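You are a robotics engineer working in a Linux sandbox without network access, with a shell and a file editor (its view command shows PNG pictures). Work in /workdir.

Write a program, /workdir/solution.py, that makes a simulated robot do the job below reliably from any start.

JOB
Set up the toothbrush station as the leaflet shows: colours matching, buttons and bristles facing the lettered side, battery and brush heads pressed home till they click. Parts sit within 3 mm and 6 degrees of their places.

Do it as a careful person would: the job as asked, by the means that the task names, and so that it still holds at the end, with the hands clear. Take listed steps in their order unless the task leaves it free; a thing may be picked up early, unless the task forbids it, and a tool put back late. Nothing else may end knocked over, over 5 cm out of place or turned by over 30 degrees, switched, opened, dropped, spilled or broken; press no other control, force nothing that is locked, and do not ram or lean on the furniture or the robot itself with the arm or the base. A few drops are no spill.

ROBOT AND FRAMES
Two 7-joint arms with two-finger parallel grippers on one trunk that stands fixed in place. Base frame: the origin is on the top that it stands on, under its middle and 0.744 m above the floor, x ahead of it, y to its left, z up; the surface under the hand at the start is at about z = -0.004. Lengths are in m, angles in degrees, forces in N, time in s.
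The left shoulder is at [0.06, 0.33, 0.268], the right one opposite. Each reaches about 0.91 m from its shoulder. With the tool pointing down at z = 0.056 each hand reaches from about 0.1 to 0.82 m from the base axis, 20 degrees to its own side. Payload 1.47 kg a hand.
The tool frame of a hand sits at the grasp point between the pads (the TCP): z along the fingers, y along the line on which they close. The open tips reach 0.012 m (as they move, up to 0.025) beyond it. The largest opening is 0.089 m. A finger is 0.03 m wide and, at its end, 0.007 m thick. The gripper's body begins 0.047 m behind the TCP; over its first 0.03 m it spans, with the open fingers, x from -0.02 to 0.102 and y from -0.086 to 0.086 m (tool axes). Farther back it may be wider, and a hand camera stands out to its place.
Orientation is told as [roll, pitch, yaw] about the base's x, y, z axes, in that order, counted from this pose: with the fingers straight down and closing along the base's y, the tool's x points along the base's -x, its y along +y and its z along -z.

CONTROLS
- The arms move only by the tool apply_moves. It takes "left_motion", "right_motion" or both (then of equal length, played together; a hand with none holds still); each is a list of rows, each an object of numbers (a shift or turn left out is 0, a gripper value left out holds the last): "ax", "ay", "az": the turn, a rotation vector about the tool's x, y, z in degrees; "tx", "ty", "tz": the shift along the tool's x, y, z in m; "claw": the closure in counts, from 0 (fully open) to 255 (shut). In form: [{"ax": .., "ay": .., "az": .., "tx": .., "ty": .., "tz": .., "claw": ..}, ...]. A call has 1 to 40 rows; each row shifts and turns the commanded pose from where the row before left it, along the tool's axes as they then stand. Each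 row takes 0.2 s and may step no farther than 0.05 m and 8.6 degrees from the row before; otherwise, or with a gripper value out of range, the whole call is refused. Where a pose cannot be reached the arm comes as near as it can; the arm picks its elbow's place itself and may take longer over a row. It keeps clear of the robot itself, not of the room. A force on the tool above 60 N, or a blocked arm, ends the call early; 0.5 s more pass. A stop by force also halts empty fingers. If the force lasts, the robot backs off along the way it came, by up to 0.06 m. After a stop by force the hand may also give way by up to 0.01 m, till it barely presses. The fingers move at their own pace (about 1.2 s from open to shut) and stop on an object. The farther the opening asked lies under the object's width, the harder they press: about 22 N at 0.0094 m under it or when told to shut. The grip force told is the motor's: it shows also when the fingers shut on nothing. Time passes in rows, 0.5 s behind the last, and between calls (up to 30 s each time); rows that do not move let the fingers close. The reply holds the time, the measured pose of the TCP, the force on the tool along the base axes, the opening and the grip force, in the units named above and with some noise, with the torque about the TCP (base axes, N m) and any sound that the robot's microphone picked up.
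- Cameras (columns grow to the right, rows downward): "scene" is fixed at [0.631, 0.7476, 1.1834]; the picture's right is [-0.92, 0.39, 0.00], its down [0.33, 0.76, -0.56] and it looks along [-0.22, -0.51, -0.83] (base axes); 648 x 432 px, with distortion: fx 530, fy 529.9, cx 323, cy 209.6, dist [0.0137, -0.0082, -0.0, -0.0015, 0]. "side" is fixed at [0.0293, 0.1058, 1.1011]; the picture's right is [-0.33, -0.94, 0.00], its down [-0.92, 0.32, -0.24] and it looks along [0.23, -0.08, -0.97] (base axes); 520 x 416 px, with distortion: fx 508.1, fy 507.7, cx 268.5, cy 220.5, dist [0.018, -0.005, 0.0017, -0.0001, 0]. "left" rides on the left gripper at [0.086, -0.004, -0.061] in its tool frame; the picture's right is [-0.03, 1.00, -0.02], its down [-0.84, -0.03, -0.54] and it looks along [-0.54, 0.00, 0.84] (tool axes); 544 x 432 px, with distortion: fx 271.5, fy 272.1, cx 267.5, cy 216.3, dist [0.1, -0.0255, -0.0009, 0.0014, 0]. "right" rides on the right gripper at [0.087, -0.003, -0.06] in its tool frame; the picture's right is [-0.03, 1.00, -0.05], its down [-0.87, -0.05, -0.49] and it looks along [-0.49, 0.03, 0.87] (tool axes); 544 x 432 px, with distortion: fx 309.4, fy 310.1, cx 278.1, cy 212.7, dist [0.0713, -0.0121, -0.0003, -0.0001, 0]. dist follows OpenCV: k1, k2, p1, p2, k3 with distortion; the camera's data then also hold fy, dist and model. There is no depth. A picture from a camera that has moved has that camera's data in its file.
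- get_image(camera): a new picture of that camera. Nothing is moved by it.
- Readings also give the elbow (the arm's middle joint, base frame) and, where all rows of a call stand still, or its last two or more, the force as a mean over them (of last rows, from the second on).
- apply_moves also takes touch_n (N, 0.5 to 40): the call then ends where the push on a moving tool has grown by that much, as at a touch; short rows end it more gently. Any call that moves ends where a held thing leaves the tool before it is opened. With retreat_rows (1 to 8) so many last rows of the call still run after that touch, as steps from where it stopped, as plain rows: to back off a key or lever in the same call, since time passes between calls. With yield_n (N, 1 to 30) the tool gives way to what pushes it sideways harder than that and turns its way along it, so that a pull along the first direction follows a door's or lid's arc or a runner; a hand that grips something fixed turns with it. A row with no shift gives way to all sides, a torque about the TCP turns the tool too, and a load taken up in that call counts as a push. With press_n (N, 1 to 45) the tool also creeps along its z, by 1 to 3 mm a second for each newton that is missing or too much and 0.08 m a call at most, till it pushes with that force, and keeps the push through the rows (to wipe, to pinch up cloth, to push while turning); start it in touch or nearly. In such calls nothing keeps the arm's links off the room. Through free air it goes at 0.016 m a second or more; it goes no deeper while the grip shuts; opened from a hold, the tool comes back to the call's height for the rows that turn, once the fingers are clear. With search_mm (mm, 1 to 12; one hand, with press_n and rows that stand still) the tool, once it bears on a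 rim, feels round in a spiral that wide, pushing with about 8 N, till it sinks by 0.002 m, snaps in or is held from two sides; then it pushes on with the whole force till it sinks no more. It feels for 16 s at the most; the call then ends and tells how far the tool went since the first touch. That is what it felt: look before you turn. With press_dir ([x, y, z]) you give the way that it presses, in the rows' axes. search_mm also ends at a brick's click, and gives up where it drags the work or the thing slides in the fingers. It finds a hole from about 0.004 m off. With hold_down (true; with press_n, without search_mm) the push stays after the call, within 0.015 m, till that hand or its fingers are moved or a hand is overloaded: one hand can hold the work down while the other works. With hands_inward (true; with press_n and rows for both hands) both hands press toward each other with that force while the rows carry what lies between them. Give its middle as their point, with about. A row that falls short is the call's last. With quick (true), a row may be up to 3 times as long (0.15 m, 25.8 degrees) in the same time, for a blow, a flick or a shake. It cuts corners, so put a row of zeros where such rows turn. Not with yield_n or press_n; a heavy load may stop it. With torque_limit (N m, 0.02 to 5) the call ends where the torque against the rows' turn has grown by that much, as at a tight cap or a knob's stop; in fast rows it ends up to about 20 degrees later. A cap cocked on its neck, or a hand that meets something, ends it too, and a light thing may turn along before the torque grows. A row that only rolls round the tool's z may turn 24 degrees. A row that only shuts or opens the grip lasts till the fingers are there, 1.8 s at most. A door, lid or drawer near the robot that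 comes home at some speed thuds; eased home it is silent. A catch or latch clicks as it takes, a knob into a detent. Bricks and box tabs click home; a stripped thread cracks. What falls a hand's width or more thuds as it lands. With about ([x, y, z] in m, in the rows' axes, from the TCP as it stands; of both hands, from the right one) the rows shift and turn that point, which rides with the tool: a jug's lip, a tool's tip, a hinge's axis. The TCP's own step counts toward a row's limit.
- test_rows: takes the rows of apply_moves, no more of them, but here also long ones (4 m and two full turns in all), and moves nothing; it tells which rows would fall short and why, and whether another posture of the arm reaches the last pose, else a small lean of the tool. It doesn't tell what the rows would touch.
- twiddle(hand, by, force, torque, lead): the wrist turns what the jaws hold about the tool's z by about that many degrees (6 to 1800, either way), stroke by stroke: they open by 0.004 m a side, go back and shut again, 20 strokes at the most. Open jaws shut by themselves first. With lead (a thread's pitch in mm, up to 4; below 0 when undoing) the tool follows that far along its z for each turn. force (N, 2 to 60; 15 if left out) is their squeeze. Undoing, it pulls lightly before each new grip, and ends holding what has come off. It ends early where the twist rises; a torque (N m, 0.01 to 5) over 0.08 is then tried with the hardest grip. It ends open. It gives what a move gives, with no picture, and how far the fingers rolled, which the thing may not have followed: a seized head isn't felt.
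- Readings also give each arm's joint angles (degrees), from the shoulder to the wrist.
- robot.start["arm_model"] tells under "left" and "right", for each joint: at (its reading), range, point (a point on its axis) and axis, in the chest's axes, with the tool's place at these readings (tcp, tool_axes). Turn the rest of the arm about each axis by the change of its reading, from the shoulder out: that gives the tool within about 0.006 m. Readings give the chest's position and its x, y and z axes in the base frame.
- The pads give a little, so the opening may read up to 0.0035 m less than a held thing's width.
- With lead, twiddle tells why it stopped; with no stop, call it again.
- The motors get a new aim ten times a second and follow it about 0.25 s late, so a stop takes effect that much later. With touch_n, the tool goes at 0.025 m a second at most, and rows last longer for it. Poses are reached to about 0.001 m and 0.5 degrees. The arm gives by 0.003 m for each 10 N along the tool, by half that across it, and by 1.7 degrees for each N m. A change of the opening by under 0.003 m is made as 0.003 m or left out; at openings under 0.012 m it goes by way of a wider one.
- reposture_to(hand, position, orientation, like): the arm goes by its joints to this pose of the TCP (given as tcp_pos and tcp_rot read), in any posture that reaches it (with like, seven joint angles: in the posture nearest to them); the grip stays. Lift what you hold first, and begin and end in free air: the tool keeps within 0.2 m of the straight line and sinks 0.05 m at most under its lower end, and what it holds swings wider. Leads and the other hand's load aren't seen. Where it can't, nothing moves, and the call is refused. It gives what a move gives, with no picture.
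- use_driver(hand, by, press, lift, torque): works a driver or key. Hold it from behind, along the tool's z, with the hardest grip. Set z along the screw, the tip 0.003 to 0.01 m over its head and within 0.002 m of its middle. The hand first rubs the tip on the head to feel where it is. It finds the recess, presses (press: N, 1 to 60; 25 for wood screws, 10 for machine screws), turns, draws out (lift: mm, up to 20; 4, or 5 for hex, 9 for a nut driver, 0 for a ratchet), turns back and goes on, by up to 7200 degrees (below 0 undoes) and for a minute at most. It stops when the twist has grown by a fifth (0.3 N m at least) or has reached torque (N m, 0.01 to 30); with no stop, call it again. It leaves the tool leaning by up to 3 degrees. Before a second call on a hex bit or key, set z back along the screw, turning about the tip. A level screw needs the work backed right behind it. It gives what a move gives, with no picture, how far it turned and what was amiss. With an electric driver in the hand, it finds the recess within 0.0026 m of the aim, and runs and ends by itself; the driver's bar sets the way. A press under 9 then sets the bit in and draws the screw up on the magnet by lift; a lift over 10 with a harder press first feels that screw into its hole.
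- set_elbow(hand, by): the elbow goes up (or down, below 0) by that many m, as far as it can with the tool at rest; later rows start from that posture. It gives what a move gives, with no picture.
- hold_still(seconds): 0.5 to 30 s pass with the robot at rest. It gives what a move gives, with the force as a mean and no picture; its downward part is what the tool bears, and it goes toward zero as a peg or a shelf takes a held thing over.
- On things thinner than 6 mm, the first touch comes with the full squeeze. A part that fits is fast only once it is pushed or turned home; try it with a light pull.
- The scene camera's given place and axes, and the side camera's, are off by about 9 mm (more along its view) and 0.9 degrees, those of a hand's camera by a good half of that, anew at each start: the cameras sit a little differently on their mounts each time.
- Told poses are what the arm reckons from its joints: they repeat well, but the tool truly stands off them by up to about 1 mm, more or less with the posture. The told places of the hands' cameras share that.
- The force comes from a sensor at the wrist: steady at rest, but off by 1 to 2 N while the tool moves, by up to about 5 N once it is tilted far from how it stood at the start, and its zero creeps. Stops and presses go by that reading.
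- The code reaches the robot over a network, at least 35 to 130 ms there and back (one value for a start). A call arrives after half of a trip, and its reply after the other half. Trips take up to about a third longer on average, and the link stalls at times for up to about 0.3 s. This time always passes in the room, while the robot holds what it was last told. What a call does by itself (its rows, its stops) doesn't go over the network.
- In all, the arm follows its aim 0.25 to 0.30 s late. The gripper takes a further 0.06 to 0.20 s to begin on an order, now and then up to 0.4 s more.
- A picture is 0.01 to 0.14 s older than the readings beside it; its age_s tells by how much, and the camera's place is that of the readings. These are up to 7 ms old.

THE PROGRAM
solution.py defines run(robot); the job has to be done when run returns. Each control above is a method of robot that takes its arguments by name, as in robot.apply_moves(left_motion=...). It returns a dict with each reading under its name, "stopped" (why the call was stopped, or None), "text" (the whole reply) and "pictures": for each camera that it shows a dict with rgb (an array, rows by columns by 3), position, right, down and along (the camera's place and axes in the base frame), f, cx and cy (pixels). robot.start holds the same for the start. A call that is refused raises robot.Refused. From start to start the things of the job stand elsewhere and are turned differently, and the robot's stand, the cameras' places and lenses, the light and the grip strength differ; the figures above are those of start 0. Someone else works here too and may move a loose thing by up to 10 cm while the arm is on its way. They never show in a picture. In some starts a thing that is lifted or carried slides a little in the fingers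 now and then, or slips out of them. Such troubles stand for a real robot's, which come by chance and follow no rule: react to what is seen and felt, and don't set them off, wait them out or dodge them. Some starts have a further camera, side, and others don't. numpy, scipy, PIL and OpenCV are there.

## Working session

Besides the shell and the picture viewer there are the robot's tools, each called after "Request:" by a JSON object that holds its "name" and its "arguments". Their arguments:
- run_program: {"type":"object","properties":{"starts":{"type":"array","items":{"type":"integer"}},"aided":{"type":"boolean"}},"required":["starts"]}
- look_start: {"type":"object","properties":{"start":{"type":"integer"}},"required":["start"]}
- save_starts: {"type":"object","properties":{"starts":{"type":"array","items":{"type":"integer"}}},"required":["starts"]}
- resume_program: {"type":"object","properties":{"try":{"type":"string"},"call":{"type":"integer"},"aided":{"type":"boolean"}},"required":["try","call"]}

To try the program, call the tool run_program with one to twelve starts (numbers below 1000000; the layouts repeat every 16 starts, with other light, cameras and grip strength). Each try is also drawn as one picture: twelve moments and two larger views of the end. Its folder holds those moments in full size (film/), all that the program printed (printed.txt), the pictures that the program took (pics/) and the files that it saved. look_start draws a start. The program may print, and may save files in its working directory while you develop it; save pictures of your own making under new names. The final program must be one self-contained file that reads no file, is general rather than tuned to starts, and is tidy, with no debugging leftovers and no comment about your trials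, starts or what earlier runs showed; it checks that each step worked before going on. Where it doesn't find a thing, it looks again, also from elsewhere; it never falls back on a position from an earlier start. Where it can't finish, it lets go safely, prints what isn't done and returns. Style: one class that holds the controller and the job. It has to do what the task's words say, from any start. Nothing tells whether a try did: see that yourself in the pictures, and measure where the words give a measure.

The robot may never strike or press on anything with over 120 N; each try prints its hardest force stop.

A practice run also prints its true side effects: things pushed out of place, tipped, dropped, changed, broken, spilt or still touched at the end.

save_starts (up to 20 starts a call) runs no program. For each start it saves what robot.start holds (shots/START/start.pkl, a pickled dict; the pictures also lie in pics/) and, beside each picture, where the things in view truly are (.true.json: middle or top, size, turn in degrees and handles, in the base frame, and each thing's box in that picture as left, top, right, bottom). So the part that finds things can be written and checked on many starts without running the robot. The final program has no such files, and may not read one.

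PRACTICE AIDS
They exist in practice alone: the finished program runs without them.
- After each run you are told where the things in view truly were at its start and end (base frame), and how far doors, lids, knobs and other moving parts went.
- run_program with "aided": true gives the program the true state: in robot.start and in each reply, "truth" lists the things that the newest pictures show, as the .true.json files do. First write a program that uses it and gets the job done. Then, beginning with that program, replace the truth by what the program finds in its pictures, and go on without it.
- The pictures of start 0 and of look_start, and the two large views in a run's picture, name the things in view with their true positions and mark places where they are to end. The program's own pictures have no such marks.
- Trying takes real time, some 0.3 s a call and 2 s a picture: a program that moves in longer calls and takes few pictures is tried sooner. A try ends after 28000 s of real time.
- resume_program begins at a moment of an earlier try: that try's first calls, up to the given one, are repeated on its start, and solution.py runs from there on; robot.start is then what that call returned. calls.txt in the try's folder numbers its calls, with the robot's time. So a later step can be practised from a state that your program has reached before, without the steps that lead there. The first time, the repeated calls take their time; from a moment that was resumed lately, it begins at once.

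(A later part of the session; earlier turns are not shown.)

Request:
{"name": "run_program", "arguments": {"starts": [32,33,34,35,36,37,38,39], "aided": false}}

```text
start 32: the program ran to its end; ended at 1171 s after 790 calls; force stops 0; side effects: none; picture: runs/023_start32/film.png
truly, at the start (base frame, m): station base middle [0.304, 0.105, 0.018], turned 156.0 degrees; blue toothbrush handle middle [0.428, 0.335, 0.073], turned -89.0 degrees; blue brush collar middle [0.356, 0.303, 0.0], turned -144.0 degrees; pink toothbrush handle middle [0.3, 0.343, 0.073], turned -93.0 degrees; pink brush collar middle [0.397, 0.239, 0.0], turned -41.0 degrees; green toothbrush handle middle [0.364, 0.388, 0.073], turned -118.0 degrees; green brush collar middle [0.491, 0.422, 0.0], turned 120.0 degrees; floss box middle [0.554, -0.267, 0.018], turned 42.0 degrees; sand timer middle [0.5, 0.016, 0.034], turned -173.0 degrees; rinse cup middle [0.108, -0.197, 0.032], turned -134.0 degrees; brush head middle [0.357, -0.095, 0.044], turned -109.0 degrees; brush head middle [0.361, -0.162, 0.044], turned -73.0 degrees; brush head middle [0.346, -0.21, 0.044], turned -86.0 degrees; battery pack middle [0.351, -0.316, 0.007], turned 148.0 degrees; lid middle [0.695, 0.427, 0.103], turned -46.0 degrees; parts bin middle [0.402, 0.637, 0.064], turned -67.0 degrees
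truly, at the end (base frame, m): station base middle [0.305, 0.105, 0.018], turned 156.0 degrees; blue toothbrush handle middle [0.41, 0.085, 0.093], turned 156.0 degrees; blue brush collar middle [0.41, 0.085, 0.148], turned -168.0 degrees; pink toothbrush handle middle [0.357, 0.107, 0.093], turned 156.0 degrees; pink brush collar middle [0.357, 0.107, 0.148], turned -64.0 degrees; green toothbrush handle middle [0.306, 0.129, 0.093], turned 159.0 degrees; green brush collar middle [0.306, 0.129, 0.148], turned 67.0 degrees; floss box middle [0.25, 0.084, 0.039], turned 157.0 degrees; sand timer middle [0.19, 0.112, 0.055], turned -136.0 degrees; rinse cup middle [0.236, 0.158, 0.052], turned -172.0 degrees; brush head middle [0.41, 0.086, 0.19], turned 157.0 degrees; brush head middle [0.358, 0.109, 0.19], turned 156.0 degrees; brush head middle [0.307, 0.131, 0.19], turned 158.0 degrees; battery pack middle [0.357, 0.037, 0.033], turned -23.0 degrees; parts bin middle [0.411, -0.451, 0.064], turned -90.0 degrees; parts bin middle [0.402, 0.637, 0.064], turned -67.0 degrees

start 33: the program ran to its end; ended at 1402 s after 870 calls; force stops 0; side effects: none; picture: runs/023_start33/film.png
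truly, at the start (base frame, m): station base middle [0.22, 0.002, 0.019], turned -130.0 degrees; blue toothbrush handle middle [0.264, 0.232, 0.074], turned -93.0 degrees; blue brush collar middle [0.36, 0.269, 0.001], turned -157.0 degrees; pink toothbrush handle middle [0.391, 0.248, 0.074], turned -61.0 degrees; pink brush collar middle [0.287, 0.19, 0.001], turned 153.0 degrees; green toothbrush handle middle [0.427, 0.399, 0.074], turned -85.0 degrees; green brush collar middle [0.312, 0.286, 0.001], turned 109.0 degrees; floss box middle [0.397, -0.183, 0.019], turned -71.0 degrees; sand timer middle [0.444, -0.17, 0.035], turned -118.0 degrees; rinse cup middle [0.154, -0.212, 0.033], turned 168.0 degrees; brush head middle [0.332, -0.211, 0.045], turned -79.0 degrees; brush head middle [0.343, -0.271, 0.045], turned -72.0 degrees; brush head middle [0.358, -0.3, 0.045], turned -76.0 degrees; battery pack middle [0.453, -0.365, 0.008], turned -140.0 degrees; lid middle [0.666, -0.271, 0.264], turned -71.0 degrees; leaflet middle [0.563, 0.043, 0.125], turned -82.0 degrees
truly, at the end (base frame, m): station base middle [0.22, 0.002, 0.019], turned -130.0 degrees; blue toothbrush handle middle [0.269, 0.096, 0.094], turned -133.0 degrees; blue brush collar middle [0.269, 0.096, 0.148], turned 163.0 degrees; pink toothbrush handle middle [0.232, 0.052, 0.094], turned -129.0 degrees; pink brush collar middle [0.233, 0.052, 0.148], turned 128.0 degrees; green toothbrush handle middle [0.196, 0.009, 0.094], turned -131.0 degrees; green brush collar middle [0.197, 0.009, 0.148], turned 53.0 degrees; floss box middle [0.226, -0.057, 0.039], turned -130.0 degrees; sand timer middle [0.181, -0.106, 0.055], turned -83.0 degrees; rinse cup middle [0.151, -0.05, 0.053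], turned -172.0 degrees; brush head middle [0.267, 0.097, 0.191], turned -130.0 degrees; brush head middle [0.231, 0.054, 0.191], turned -130.0 degrees; brush head middle [0.195, 0.011, 0.191], turned -132.0 degrees; battery pack middle [0.3, 0.033, 0.035], turned -129.0 degrees; parts bin middle [0.348, 0.552, 0.062], turned -68.0 degrees; parts bin middle [0.418, -0.522, 0.062], turned -87.0 degrees

start 34: the program ran to its end; ended at 1337 s after 837 calls; force stops 0; side effects: none; picture: runs/023_start34/film.png
truly, at the start (base frame, m): station base middle [0.281, 0.067, 0.015], turned -52.0 degrees; blue toothbrush handle middle [0.338, 0.384, 0.069], turned -83.0 degrees; blue brush collar middle [0.449, 0.45, -0.003], turned -43.0 degrees; pink toothbrush handle middle [0.292, 0.293, 0.069], turned -83.0 degrees; pink brush collar middle [0.409, 0.375, -0.003], turned 112.0 degrees; green toothbrush handle middle [0.455, 0.268, 0.069], turned -82.0 degrees; green brush collar middle [0.356, 0.329, -0.003], turned 61.0 degrees; floss box middle [0.209, -0.287, 0.015], turned -173.0 degrees; sand timer middle [0.412, -0.129, 0.031], turned -60.0 degrees; rinse cup middle [0.169, -0.167, 0.029], turned 49.0 degrees; brush head middle [0.362, -0.157, 0.041], turned -92.0 degrees; brush head middle [0.357, -0.185, 0.041], turned -103.0 degrees; brush head middle [0.357, -0.226, 0.041], turned -80.0 degrees; battery pack middle [0.482, -0.317, 0.004], turned -41.0 degrees; leaflet middle [0.636, 0.073, 0.122], turned -92.0 degrees; lid middle [0.655, 0.453, 0.104], turned -55.0 degrees
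truly, at the end (base frame, m): station base middle [0.281, 0.068, 0.015], turned -52.0 degrees; blue toothbrush handle middle [0.201, 0.134, 0.089], turned -53.0 degrees; blue brush collar middle [0.201, 0.134, 0.143], turned -101.0 degrees; pink toothbrush handle middle [0.235, 0.09, 0.089], turned -51.0 degrees; pink brush collar middle [0.235, 0.09, 0.143], turned 44.0 degrees; green toothbrush handle middle [0.269, 0.046, 0.089], turned -53.0 degrees; green brush collar middle [0.269, 0.046, 0.143], turned 6.0 degrees; floss box middle [0.34, 0.059, 0.035], turned 128.0 degrees; sand timer middle [0.377, 0.007, 0.051], turned -37.0 degrees; rinse cup middle [0.316, -0.011, 0.049], turned 42.0 degrees; brush head middle [0.2, 0.133, 0.184], turned -52.0 degrees; brush head middle [0.233, 0.089, 0.184], turned -53.0 degrees; brush head middle [0.267, 0.045, 0.184], turned -52.0 degrees; battery pack middle [0.268, 0.151, 0.031], turned -52.0 degrees; parts bin middle [0.389, 0.587, 0.06], turned -84.0 degrees; parts bin middle [0.425, -0.436, 0.06], turned -117.0 degrees

start 35: the program ran to its end; ended at 1319 s after 834 calls; force stops 0; side effects: none; picture: runs/023_start35/film.png
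truly, at the start (base frame, m): station base middle [0.329, 0.119, 0.018], turned -171.0 degrees; blue toothbrush handle middle [0.22, 0.324, 0.074], turned -36.0 degrees; blue brush collar middle [0.078, 0.188, 0.0], turned -51.0 degrees; pink toothbrush handle middle [0.356, 0.281, 0.074], turned -36.0 degrees; pink brush collar middle [0.09, 0.238, 0.0], turned -9.0 degrees; green toothbrush handle middle [0.267, 0.388, 0.074], turned -120.0 degrees; green brush collar middle [0.298, 0.256, 0.0], turned 178.0 degrees; floss box middle [0.438, -0.094, 0.018], turned -14.0 degrees; sand timer middle [0.111, 0.08, 0.035], turned -34.0 degrees; rinse cup middle [0.515, -0.148, 0.032], turned -153.0 degrees; brush head middle [0.336, -0.121, 0.045], turned -87.0 degrees; brush head middle [0.33, -0.158, 0.045], turned -91.0 degrees; brush head middle [0.336, -0.191, 0.045], turned -87.0 degrees; battery pack middle [0.231, -0.325, 0.007], turned 167.0 degrees; lid middle [0.685, -0.184, 0.263], turned -52.0 degrees; leaflet middle [0.625, 0.138, 0.132], turned -81.0 degrees
truly, at the end (base frame, m): station base middle [0.329, 0.119, 0.018], turned -171.0 degrees; blue toothbrush handle middle [0.429, 0.16, 0.095], turned -171.0 degrees; blue brush collar middle [0.429, 0.16, 0.15], turned -12.0 degrees; pink toothbrush handle middle [0.372, 0.15, 0.095], turned -168.0 degrees; pink brush collar middle [0.372, 0.151, 0.15], turned 31.0 degrees; green toothbrush handle middle [0.316, 0.141, 0.095], turned -171.0 degrees; green brush collar middle [0.316, 0.141, 0.15], turned 159.0 degrees; floss box middle [0.294, 0.071, 0.039], turned 9.0 degrees; sand timer middle [0.227, 0.062, 0.056], turned -55.0 degrees; rinse cup middle [0.241, 0.126, 0.053], turned -114.0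 degrees; brush head middle [0.315, 0.143, 0.193], turned -169.0 degrees; brush head middle [0.372, 0.152, 0.193], turned -171.0 degrees; brush head middle [0.429, 0.162, 0.193], turned -171.0 degrees; battery pack middle [0.411, 0.09, 0.034], turned 9.0 degrees; parts bin middle [0.414, -0.422, 0.055], turned -87.0 degrees

start 36: the program ran to its end; ended at 1442 s after 879 calls; force stops 0; side effects: none; picture: runs/023_start36/film.png
truly, at the start (base frame, m): station base middle [0.242, -0.015, 0.014], turned 165.0 degrees; blue toothbrush handle middle [0.321, 0.237, 0.069], turned -113.0 degrees; blue brush collar middle [0.36, 0.197, -0.004], turned 48.0 degrees; pink toothbrush handle middle [0.431, 0.269, 0.069], turned -84.0 degrees; pink brush collar middle [0.319, 0.163, -0.004], turned 110.0 degrees; green toothbrush handle middle [0.231, 0.163, 0.069], turned -106.0 degrees; green brush collar middle [0.172, 0.205, -0.004], turned -154.0 degrees; floss box middle [0.133, -0.217, 0.014], turned -124.0 degrees; sand timer middle [0.48, -0.152, 0.03], turned 152.0 degrees; rinse cup middle [0.475, 0.09, 0.028], turned 177.0 degrees; brush head middle [0.375, -0.22, 0.041], turned -95.0 degrees; brush head middle [0.369, -0.298, 0.041], turned -90.0 degrees; brush head middle [0.385, -0.335, 0.041], turned -86.0 degrees; battery pack middle [0.511, -0.281, 0.003], turned -49.0 degrees; leaflet middle [0.676, 0.048, 0.115], turned -91.0 degrees; lid middle [0.699, 0.373, 0.103], turned -62.0 degrees
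truly, at the end (base frame, m): station base middle [0.242, -0.015, 0.014], turned 165.0 degrees; blue toothbrush handle middle [0.349, -0.019, 0.09], turned 164.0 degrees; blue brush collar middle [0.349, -0.019, 0.145], turned 13.0 degrees; pink toothbrush handle middle [0.295, -0.004, 0.09], turned 166.0 degrees; pink brush collar middle [0.294, -0.004, 0.145], turned 95.0 degrees; green toothbrush handle middle [0.239, 0.011, 0.09], turned 166.0 degrees; green brush collar middle [0.239, 0.011, 0.145], turned -148.0 degrees; floss box middle [0.19, -0.044, 0.035], turned 165.0 degrees; sand timer middle [0.126, -0.024, 0.051], turned -148.0 degrees; rinse cup middle [0.165, 0.027, 0.049], turned 131.0 degrees; brush head middle [0.24, 0.013, 0.188], turned 165.0 degrees; brush head middle [0.35, -0.017, 0.188], turned 164.0 degrees; brush head middle [0.295, -0.002, 0.189], turned 164.0 degrees; battery pack middle [0.304, -0.075, 0.029], turned -15.0 degrees; parts bin middle [0.373, 0.504, 0.058], turned -42.0 degrees; parts bin middle [0.419, -0.535, 0.058], turned -72.0 degrees

start 37: the program ran to its end; ended at 1145 s after 758 calls; force stops 0; side effects: none; picture: runs/023_start37/film.png
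truly, at the start (base frame, m): station base middle [0.212, -0.05, 0.018], turned -86.0 degrees; blue toothbrush handle middle [0.307, 0.247, 0.075], turned -72.0 degrees; blue brush collar middle [0.434, 0.034, 0.0], turned -152.0 degrees; pink toothbrush handle middle [0.348, 0.143, 0.075], turned -69.0 degrees; pink brush collar middle [0.483, -0.015, 0.0], turned 10.0 degrees; green toothbrush handle middle [0.425, 0.195, 0.075], turned -67.0 degrees; green brush collar middle [0.363, 0.181, 0.0], turned 13.0 degrees; floss box middle [0.127, -0.407, 0.018], turned 125.0 degrees; sand timer middle [0.462, -0.457, 0.035], turned -8.0 degrees; rinse cup middle [0.434, -0.365, 0.032], turned 110.0 degrees; brush head middle [0.356, -0.279, 0.045], turned -88.0 degrees; brush head middle [0.35, -0.336, 0.045], turned -79.0 degrees; brush head middle [0.345, -0.39, 0.045], turned -75.0 degrees; battery pack middle [0.214, -0.352, 0.006], turned 167.0 degrees; leaflet middle [0.634, -0.062, 0.118], turned -85.0 degrees; lid middle [0.669, -0.406, 0.262], turned -112.0 degrees
truly, at the end (base frame, m): station base middle [0.212, -0.05, 0.018], turned -86.0 degrees; blue toothbrush handle middle [0.18, 0.056, 0.097], turned -86.0 degrees; blue brush collar middle [0.18, 0.056, 0.153], turned -178.0 degrees; pink toothbrush handle middle [0.183, -0.003, 0.097], turned -86.0 degrees; pink brush collar middle [0.183, -0.003, 0.153], turned -31.0 degrees; green toothbrush handle middle [0.189, -0.062, 0.097], turned -84.0 degrees; green brush collar middle [0.189, -0.061, 0.153], turned -29.0 degrees; floss box middle [0.258, -0.091, 0.04], turned -86.0 degrees; sand timer middle [0.261, -0.159, 0.056], turned 26.0 degrees; rinse cup middle [0.197, -0.139, 0.054],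 turned 173.0 degrees; brush head middle [0.178, 0.055, 0.197], turned -87.0 degrees; brush head middle [0.181, -0.003, 0.197], turned -89.0 degrees; brush head middle [0.186, -0.062, 0.197], turned -86.0 degrees; battery pack middle [0.249, 0.031, 0.034], turned -86.0 degrees; parts bin middle [0.353, 0.492, 0.057], turned -86.0 degrees; parts bin middle [0.394, -0.613, 0.057], turned -78.0 degrees

start 38: the program ran to its end; ended at 1471 s after 896 calls; force stops 0; side effects: none; picture: runs/023_start38/film.png
truly, at the start (base frame, m): station base middle [0.26, 0.05, 0.015], turned -80.0 degrees; blue toothbrush handle middle [0.307, 0.431, 0.07], turned -81.0 degrees; blue brush collar middle [0.164, 0.415, -0.003], turned 137.0 degrees; pink toothbrush handle middle [0.196, 0.231, 0.07], turned -56.0 degrees; pink brush collar middle [0.369, 0.114, -0.003], turned -65.0 degrees; green toothbrush handle middle [0.264, 0.274, 0.07], turned -73.0 degrees; green brush collar middle [0.361, 0.068, -0.003], turned 179.0 degrees; floss box middle [0.379, -0.391, 0.015], turned -1.0 degrees; sand timer middle [0.301, -0.369, 0.031], turned -94.0 degrees; rinse cup middle [0.449, 0.014, 0.029], turned 102.0 degrees; brush head middle [0.316, -0.171, 0.042], turned -72.0 degrees; brush head middle [0.317, -0.212, 0.042], turned -83.0 degrees; brush head middle [0.323, -0.257, 0.042], turned -78.0 degrees; battery pack middle [0.11, 0.055, 0.004], turned 136.0 degrees; lid middle [0.595, 0.4, 0.102], turned -37.0 degrees; laundry pod tub middle [0.595, 0.4, 0.048], turned -37.0 degrees
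truly, at the end (base frame, m): station base middle [0.26, 0.051, 0.015], turned -80.0 degrees; blue toothbrush handle middle [0.219, 0.149, 0.091], turned -80.0 degrees; blue brush collar middle [0.218, 0.149, 0.146], turned 87.0 degrees; pink toothbrush handle middle [0.229, 0.093, 0.091], turned -79.0 degrees; pink brush collar middle [0.229, 0.093, 0.146], turned -88.0 degrees; green toothbrush handle middle [0.239, 0.038, 0.091], turned -79.0 degrees; green brush collar middle [0.24, 0.038, 0.146], turned 160.0 degrees; floss box middle [0.309, 0.017, 0.036], turned 100.0 degrees; sand timer middle [0.32, -0.049, 0.052], turned -83.0 degrees; rinse cup middle [0.256, -0.037, 0.05], turned 112.0 degrees; brush head middle [0.217, 0.149, 0.188], turned -80.0 degrees; brush head middle [0.227, 0.093, 0.188], turned -78.0 degrees; brush head middle [0.237, 0.037, 0.188], turned -80.0 degrees; battery pack middle [0.288, 0.133, 0.031], turned -80.0 degrees; parts bin middle [0.306, 0.588, 0.052], turned -84.0 degrees; parts bin middle [0.38, -0.503, 0.052], turned -87.0 degrees

start 39: the program ran to its end; ended at 1313 s after 813 calls; force stops 0; side effects: none; picture: runs/023_start39/film.png
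truly, at the start (base frame, m): station base middle [0.279, -0.084, 0.019], turned 177.0 degrees; blue toothbrush handle middle [0.307, 0.197, 0.075], turned -102.0 degrees; blue brush collar middle [0.529, 0.019, 0.001], turned 110.0 degrees; pink toothbrush handle middle [0.276, 0.152, 0.075], turned -99.0 degrees; pink brush collar middle [0.309, 0.087, 0.001], turned 122.0 degrees; green toothbrush handle middle [0.362, 0.168, 0.075], turned -107.0 degrees; green brush collar middle [0.361, 0.337, 0.001], turned 80.0 degrees; floss box middle [0.304, -0.513, 0.019], turned -136.0 degrees; sand timer middle [0.495, -0.054, 0.035], turned -69.0 degrees; rinse cup middle [0.493, -0.345, 0.033], turned 38.0 degrees; brush head middle [0.352, -0.323, 0.046], turned -114.0 degrees; brush head middle [0.322, -0.363, 0.046], turned -87.0 degrees; brush head middle [0.325, -0.405, 0.046], turned -88.0 degrees; battery pack middle [0.165, -0.454, 0.007], turned 133.0 degrees; leaflet middle [0.665, -0.149, 0.131], turned -95.0 degrees; laundry detergent middle [0.663, -0.473, 0.138], turned -53.0 degrees
truly, at the end (base frame, m): station base middle [0.278, -0.084, 0.019], turned 177.0 degrees; blue toothbrush handle middle [0.385, -0.067, 0.096], turned 176.0 degrees; blue brush collar middle [0.385, -0.067, 0.151], turned 91.0 degrees; pink toothbrush handle middle [0.327, -0.063, 0.096], turned 177.0 degrees; pink brush collar middle [0.327, -0.062, 0.151], turned 104.0 degrees; green toothbrush handle middle [0.27, -0.059, 0.096], turned 175.0 degrees; green brush collar middle [0.27, -0.059, 0.151], turned 59.0 degrees; floss box middle [0.233, -0.124, 0.04], turned 177.0 degrees; sand timer middle [0.167, -0.118, 0.056], turned -103.0 degrees; rinse cup middle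 [0.194, -0.058, 0.054], turned 110.0 degrees; brush head middle [0.328, -0.061, 0.194], turned 178.0 degrees; brush head middle [0.27, -0.057, 0.194], turned 177.0 degrees; brush head middle [0.385, -0.065, 0.194], turned 178.0 degrees; battery pack middle [0.352, -0.13, 0.034], turned 177.0 degrees; parts bin middle [0.34, -0.651, 0.061], turned -93.0 degrees; parts bin middle [0.454, 0.458, 0.061], turned -94.0 degrees
```

View /workdir/runs/023_start34/film.png

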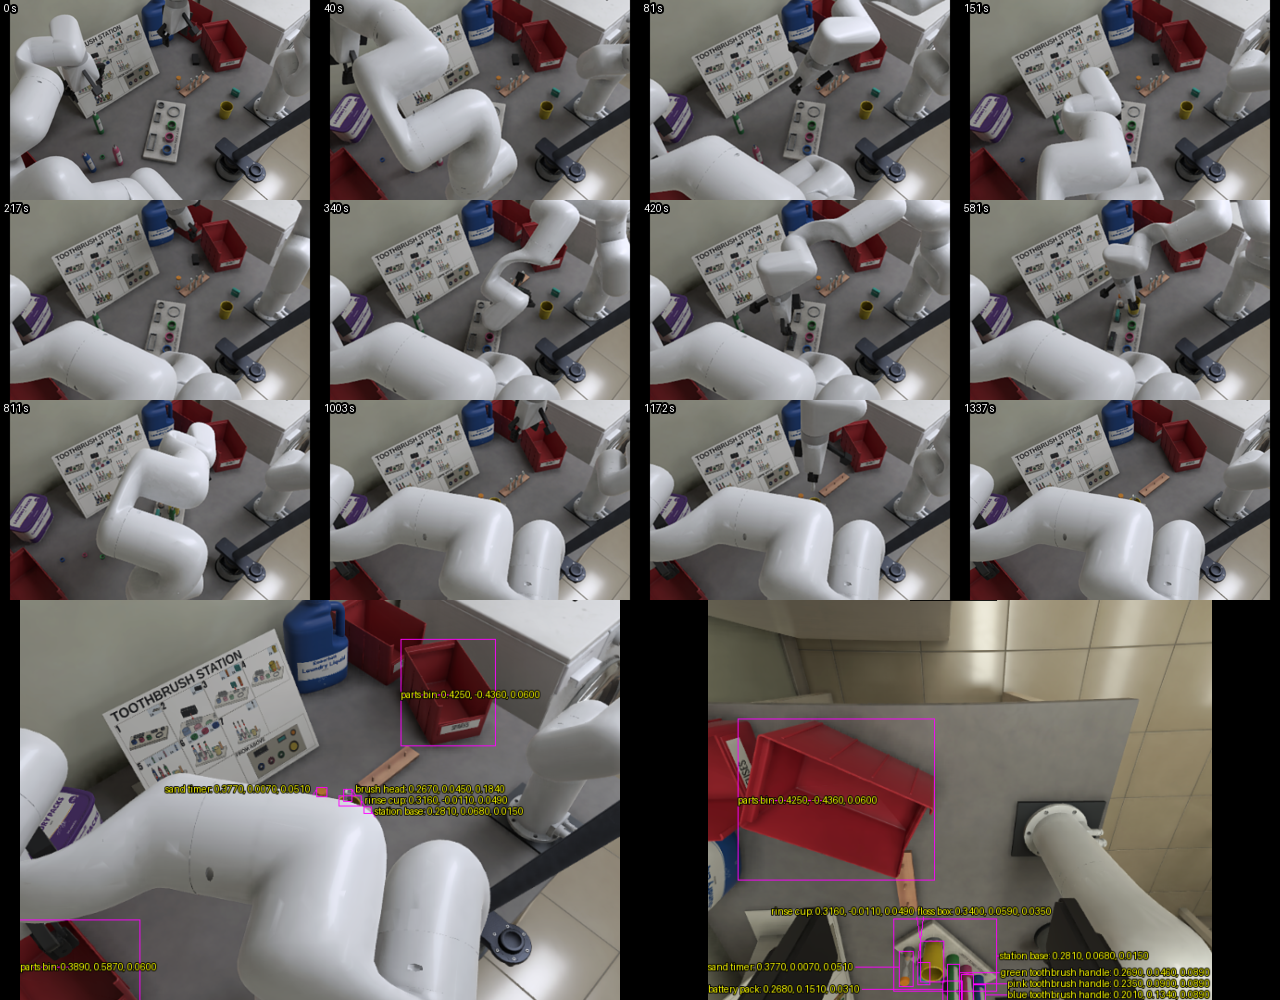

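```bash
cd /workdir && dev/tr.sh '023_*' | cut -c1-600; grep -c "snap\|click" runs/023_*/log.txt | head -8; cat src/b_models.py
```

```text
== 023_start32:  | [790 1171] END real 1305 cpu 235 
== 023_start33:  | [870 1402] END real 1490 cpu 273 
== 023_start34:  | [837 1337] END real 1405 cpu 246 
== 023_start35:  | 439 green handle slid in fingers  | [834 1319] END real 1474 cpu 319 
== 023_start36:  | 622 green collar moved take>seize | [879 1442] END real 1545 cpu 340 
== 023_start37:  | [758 1145] END real 1310 cpu 249 
== 023_start38:  | [896 1471] END real 1599 cpu 371 
== 023_start39:  | 550 green collar moved take>seize | [813 1313] END real 1433 cpu 277 
runs/023_start32/log.txt:4
runs/023_start33/log.txt:4
runs/023_start34/log.txt:4
runs/023_start35/log.txt:4
runs/023_start36/log.txt:4
runs/023_start37/log.txt:4
runs/023_start38/log.txt:4
runs/023_start39/log.txt:4
# ---------------------------------------------------------------- the kit (nominal size, mm)

# Hue, its tolerance and the usual saturation of the kit's colours.
HUES = {"pink": (338, 14, 0.4), "blue": (216, 15, 0.45), "green": (122, 24, 0.45),
        "teal": (177, 15, 0.45), "yellow": (46, 11, 0.7), "orange": (29, 9, 0.6)}
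# Mixtures of red, green and blue in which small marks stand out from what is round them.
TINTS = {"stripe": (-0.07, 0.05, 0.02), "lamps": (-0.09, 0.18, -0.09), "print": (0.05, 0, 0)}
SOCKETS = {"blue": (-110, -25), "pink": (-50, -25), "green": (10, -25)}
DECK = 22
SHOULDER, NECK = 134, 143  # heights on a handle at which its collar and its head sit
BASE = [block("light", (-149.6, 149.6), (-69.8, 69.8), (0, DECK), 7),
        *(lathe(colour, [(DECK, 18.3), (45, 18.3)], at, 14.3) for colour, at in SOCKETS.items()),
        *pocket((-80, 44), 35.9, 11.7, 3.2, (DECK, 34.2)), *pocket((45, 44), 20.7, 8.8, 3.2, (DECK, 34.2)),
        lathe("grey", [(DECK, 15.3), (33, 15.3)], (115, 42), 12.1),
        lathe("grey", [(DECK, 28), (29.2, 28)], (90, -22), 24)]
DECK_TOP = block(UNSEEN, (-143, 143), (-63, 63), (DECK, DECK))
ALL_ROUND = tuple(range(0, 360, 15))
SQUARE = (0, 90, 180, 270)
OPPOSITE = (0, 180)
# How a part may be tipped when it rests: on its foot, its back or a side.
RESTS = [np.eye(4), turn("x", -90), turn("x", -90) @ turn("z", 90)]
LEDGES = (DECK, 34, 45)  # heights on the station on which a fallen part may come to rest


def part(name, solids, beacons, seat, entry, holds, **traits):
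    """Describes a part.

    beacons: colours by which it is spotted, with their y and z. seat: its place on its carrier.
    entry: how far it goes in, and how near to the end it has passed all rims.
    holds: heights for the fingertips, the best first. spins: the sides from which it can be taken.
    twins: the turns that leave it the same. mark: a colour, points and their normal, which tell
    its front or top. lifts: heights of what it may stand on. least: what a sighting must score.
    variants: changes of its pose that leave its outline much alike. length: that of its body.
    """
    points = skin(solids, 4 * MM)
    usual = dict(carrier="base", spins=ALL_ROUND, twins=ALL_ROUND, mark=None, clicks=False, rests=RESTS[:2],
                 lifts=(0,), least=0.72, variants=(), length=points[:, 2].max(),
                 girth=np.ptp(points[:, :2], axis=0).mean())
    return Record(name=name, solids=solids, skin=points, seat=np.array(seat) * MM,
                  beacons=[(colour, np.array([0, y, z]) * MM) for colour, y, z in beacons],
                  entry=entry[0] * MM, inside=entry[1] * MM, holds=np.array(holds) * MM,
                  pose=None, done=False, clicked=False, cramped=False, fell=False, shifts=0, merit=0.0, missed=[],
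                  last_seen=[], bumps=[], **{**usual, **traits})


def patch(x, y, z):
    return skin([block(UNSEEN, x, y, z)], 1.5 * MM)


def make_parts():
    """The parts in the leaflet's order."""
    parts = [
        part("battery", [block("dark", (-34.7, 34.7), (-10.7, 10.7), (0, 34), 1.6)], [("black", 0, 17)],
             (-80, 44, DECK), (12, 11), [20, 24], spins=SQUARE, twins=OPPOSITE, clicks=True, least=0.88,
             rests=RESTS[:3], variants=[shift(x=x * MM) for x in (-16, -8, 8, 16)],
             mark=("lamps", patch((-16, 16), (-3, 3), (34, 34)), (0, 0, 1))),
        part("timer", [lathe("orange", [(0, 11.3), (7.9, 11.3)]),
                       lathe(UNSEEN, [(7.9, 10), (70.7, 10)]),
                       lathe("orange", [(70.7, 11.3), (78.4, 11.3)])], [("orange", 0, 76)],
             (115, 42, DECK), (11, 6), [56], mark=("orange", patch((0, 0), (0, 0), (15, 19)), (0, -1, 0))),
        part("floss", [block("teal", (-19.3, 19.3), (-7.6, 7.6), (0, 45.4), 3.3)], [("teal", 0, 28)],
             (45, 44, DECK), (12, 6.5), [23, 28], spins=SQUARE, twins=OPPOSITE, rests=RESTS[:3],
             variants=[shift(-0.0227, 0, 0.0227) @ turn("y", 90)],
             mark=("print", patch((-12, 12), (-8, -8), (27, 30)), (0, -1, 0))),
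        part("cup", [lathe("any", [(0, 23), (74.3, 28)])], [("yellow", 0, 50)],
             (90, -22, DECK), (7, 4), [54], rests=RESTS[:2] + [turn("x", 180)], least=0.85)]
    for colour, at in SOCKETS.items():
        solids = [lathe(colour, [(0, 13.3), (105, 13.25), (118, 12.6), (128, 11.2), (SHOULDER, 9.5)]),
                  panel(colour, 13.6, 42.3, (24, 112)),
                  lathe("any", [(SHOULDER, 5.3), (NECK, 5.3)]),
                  lathe("any", [(NECK, 2.3), (161, 2.3), (162.4, 1.2)])]
        parts.append(part(f"{colour} handle", solids, [(colour, 0, 120)], (*at, DECK), (23, 12), [96, 102],
                          twins=(0,), length=SHOULDER * MM))
    for colour in SOCKETS:
        parts.append(part(f"{colour} collar", [lathe(colour, [(0, 9.3), (7.8, 9.3)], bore=6.1)],
                          [(colour, 0, 5)], (0, 0, SHOULDER), (28, 5), [2], carrier=f"{colour} handle"))
    for colour in SOCKETS:
        solids = [lathe("any", [(0, 6.8), (20, 6.8), (38, 4.4), (58, 3.4)]),
                  block("any", (-5.4, 5.4), (-2.5, 2.5), (58, 81), 1.5),
                  block("any", (-4.3, 4.3), (-10.5, -2.5), (60, 78), 1),
                  block("stripe", (-1.2, 1.2), (-10.8, -10.4), (60, 78))]
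        parts.append(part(f"{colour} handle's head", solids, [("bristles", -7, 76), ("white", 0, 40)],
                          (0, 0, NECK), (19, 15.5), [57, 71], carrier=f"{colour} handle", spins=OPPOSITE,
                          twins=(0,), clicks=True, least=0.85, rests=RESTS[::2], lifts=(10, 0),
                          variants=[turn("z", roll) for roll in (-90, -30, 30, 90, 150, 180, 210)]))
    return parts


WALL = skin([block(UNSEEN, (0, 0), (-700, 700), (80, 700)),
             *(block(UNSEEN, (-900, 0), (y, y), (80, 700)) for y in (-690, 690))], 0.015)
PARKED_ARM = [(170, 50), (230, 95), (620, 95)]
TRUNK = [lathe(UNSEEN, [(0, 50), (48, 50), (52, 36), (100, 36), (104, 22), (800, 22)], (-4, 0)),
         block(UNSEEN, (-110, 68), (-28, 28), (78, 102)),
         *(lathe(UNSEEN, [(0, 64), (12, 64), (22, 74), (320, 74)], (60, 330 * side)) for side in (-1, 1))]


def levelled(thing):
    """A thing's rotation, made to stand plumb or to lie level."""
    if thing.spins == SQUARE or abs(thing.pose[2, 2]) > 0.7:
        return squared(thing.pose)
    return tipping(unit(UP - thing.pose[2, 2] * thing.pose[:3, 2])) @ placed(thing.pose, (0, 0, 0))


def resting(thing, rotation, scale, spot):
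    """The pose of a thing that is turned so and rests with its middle over a spot."""
    points = apply(rotation, thing.skin * scale)
    middle = (points.min(0) + points.max(0)) / 2
    return shift(*spot) @ shift(-middle[0], -middle[1], -points[:, 2].min()) @ rotation
```

```bash
cd /workdir && ls runs/023_start34/pics | tail -3; python - <<'EOF'
import glob,cv2,numpy as np
ims=[]
for r in ('34','35'):
    fs=sorted(glob.glob(f'runs/023_start{r}/pics/*.png'))
    for f in fs[-12:-6]:
        ims.append(cv2.imread(f))
rows=[np.hstack(ims[i:i+3]) for i in range(0,12,3)]
cv2.imwrite('viz/v.png',np.vstack(rows))
EOF
```

```text
885_right.png
890_right.json
890_right.png
```

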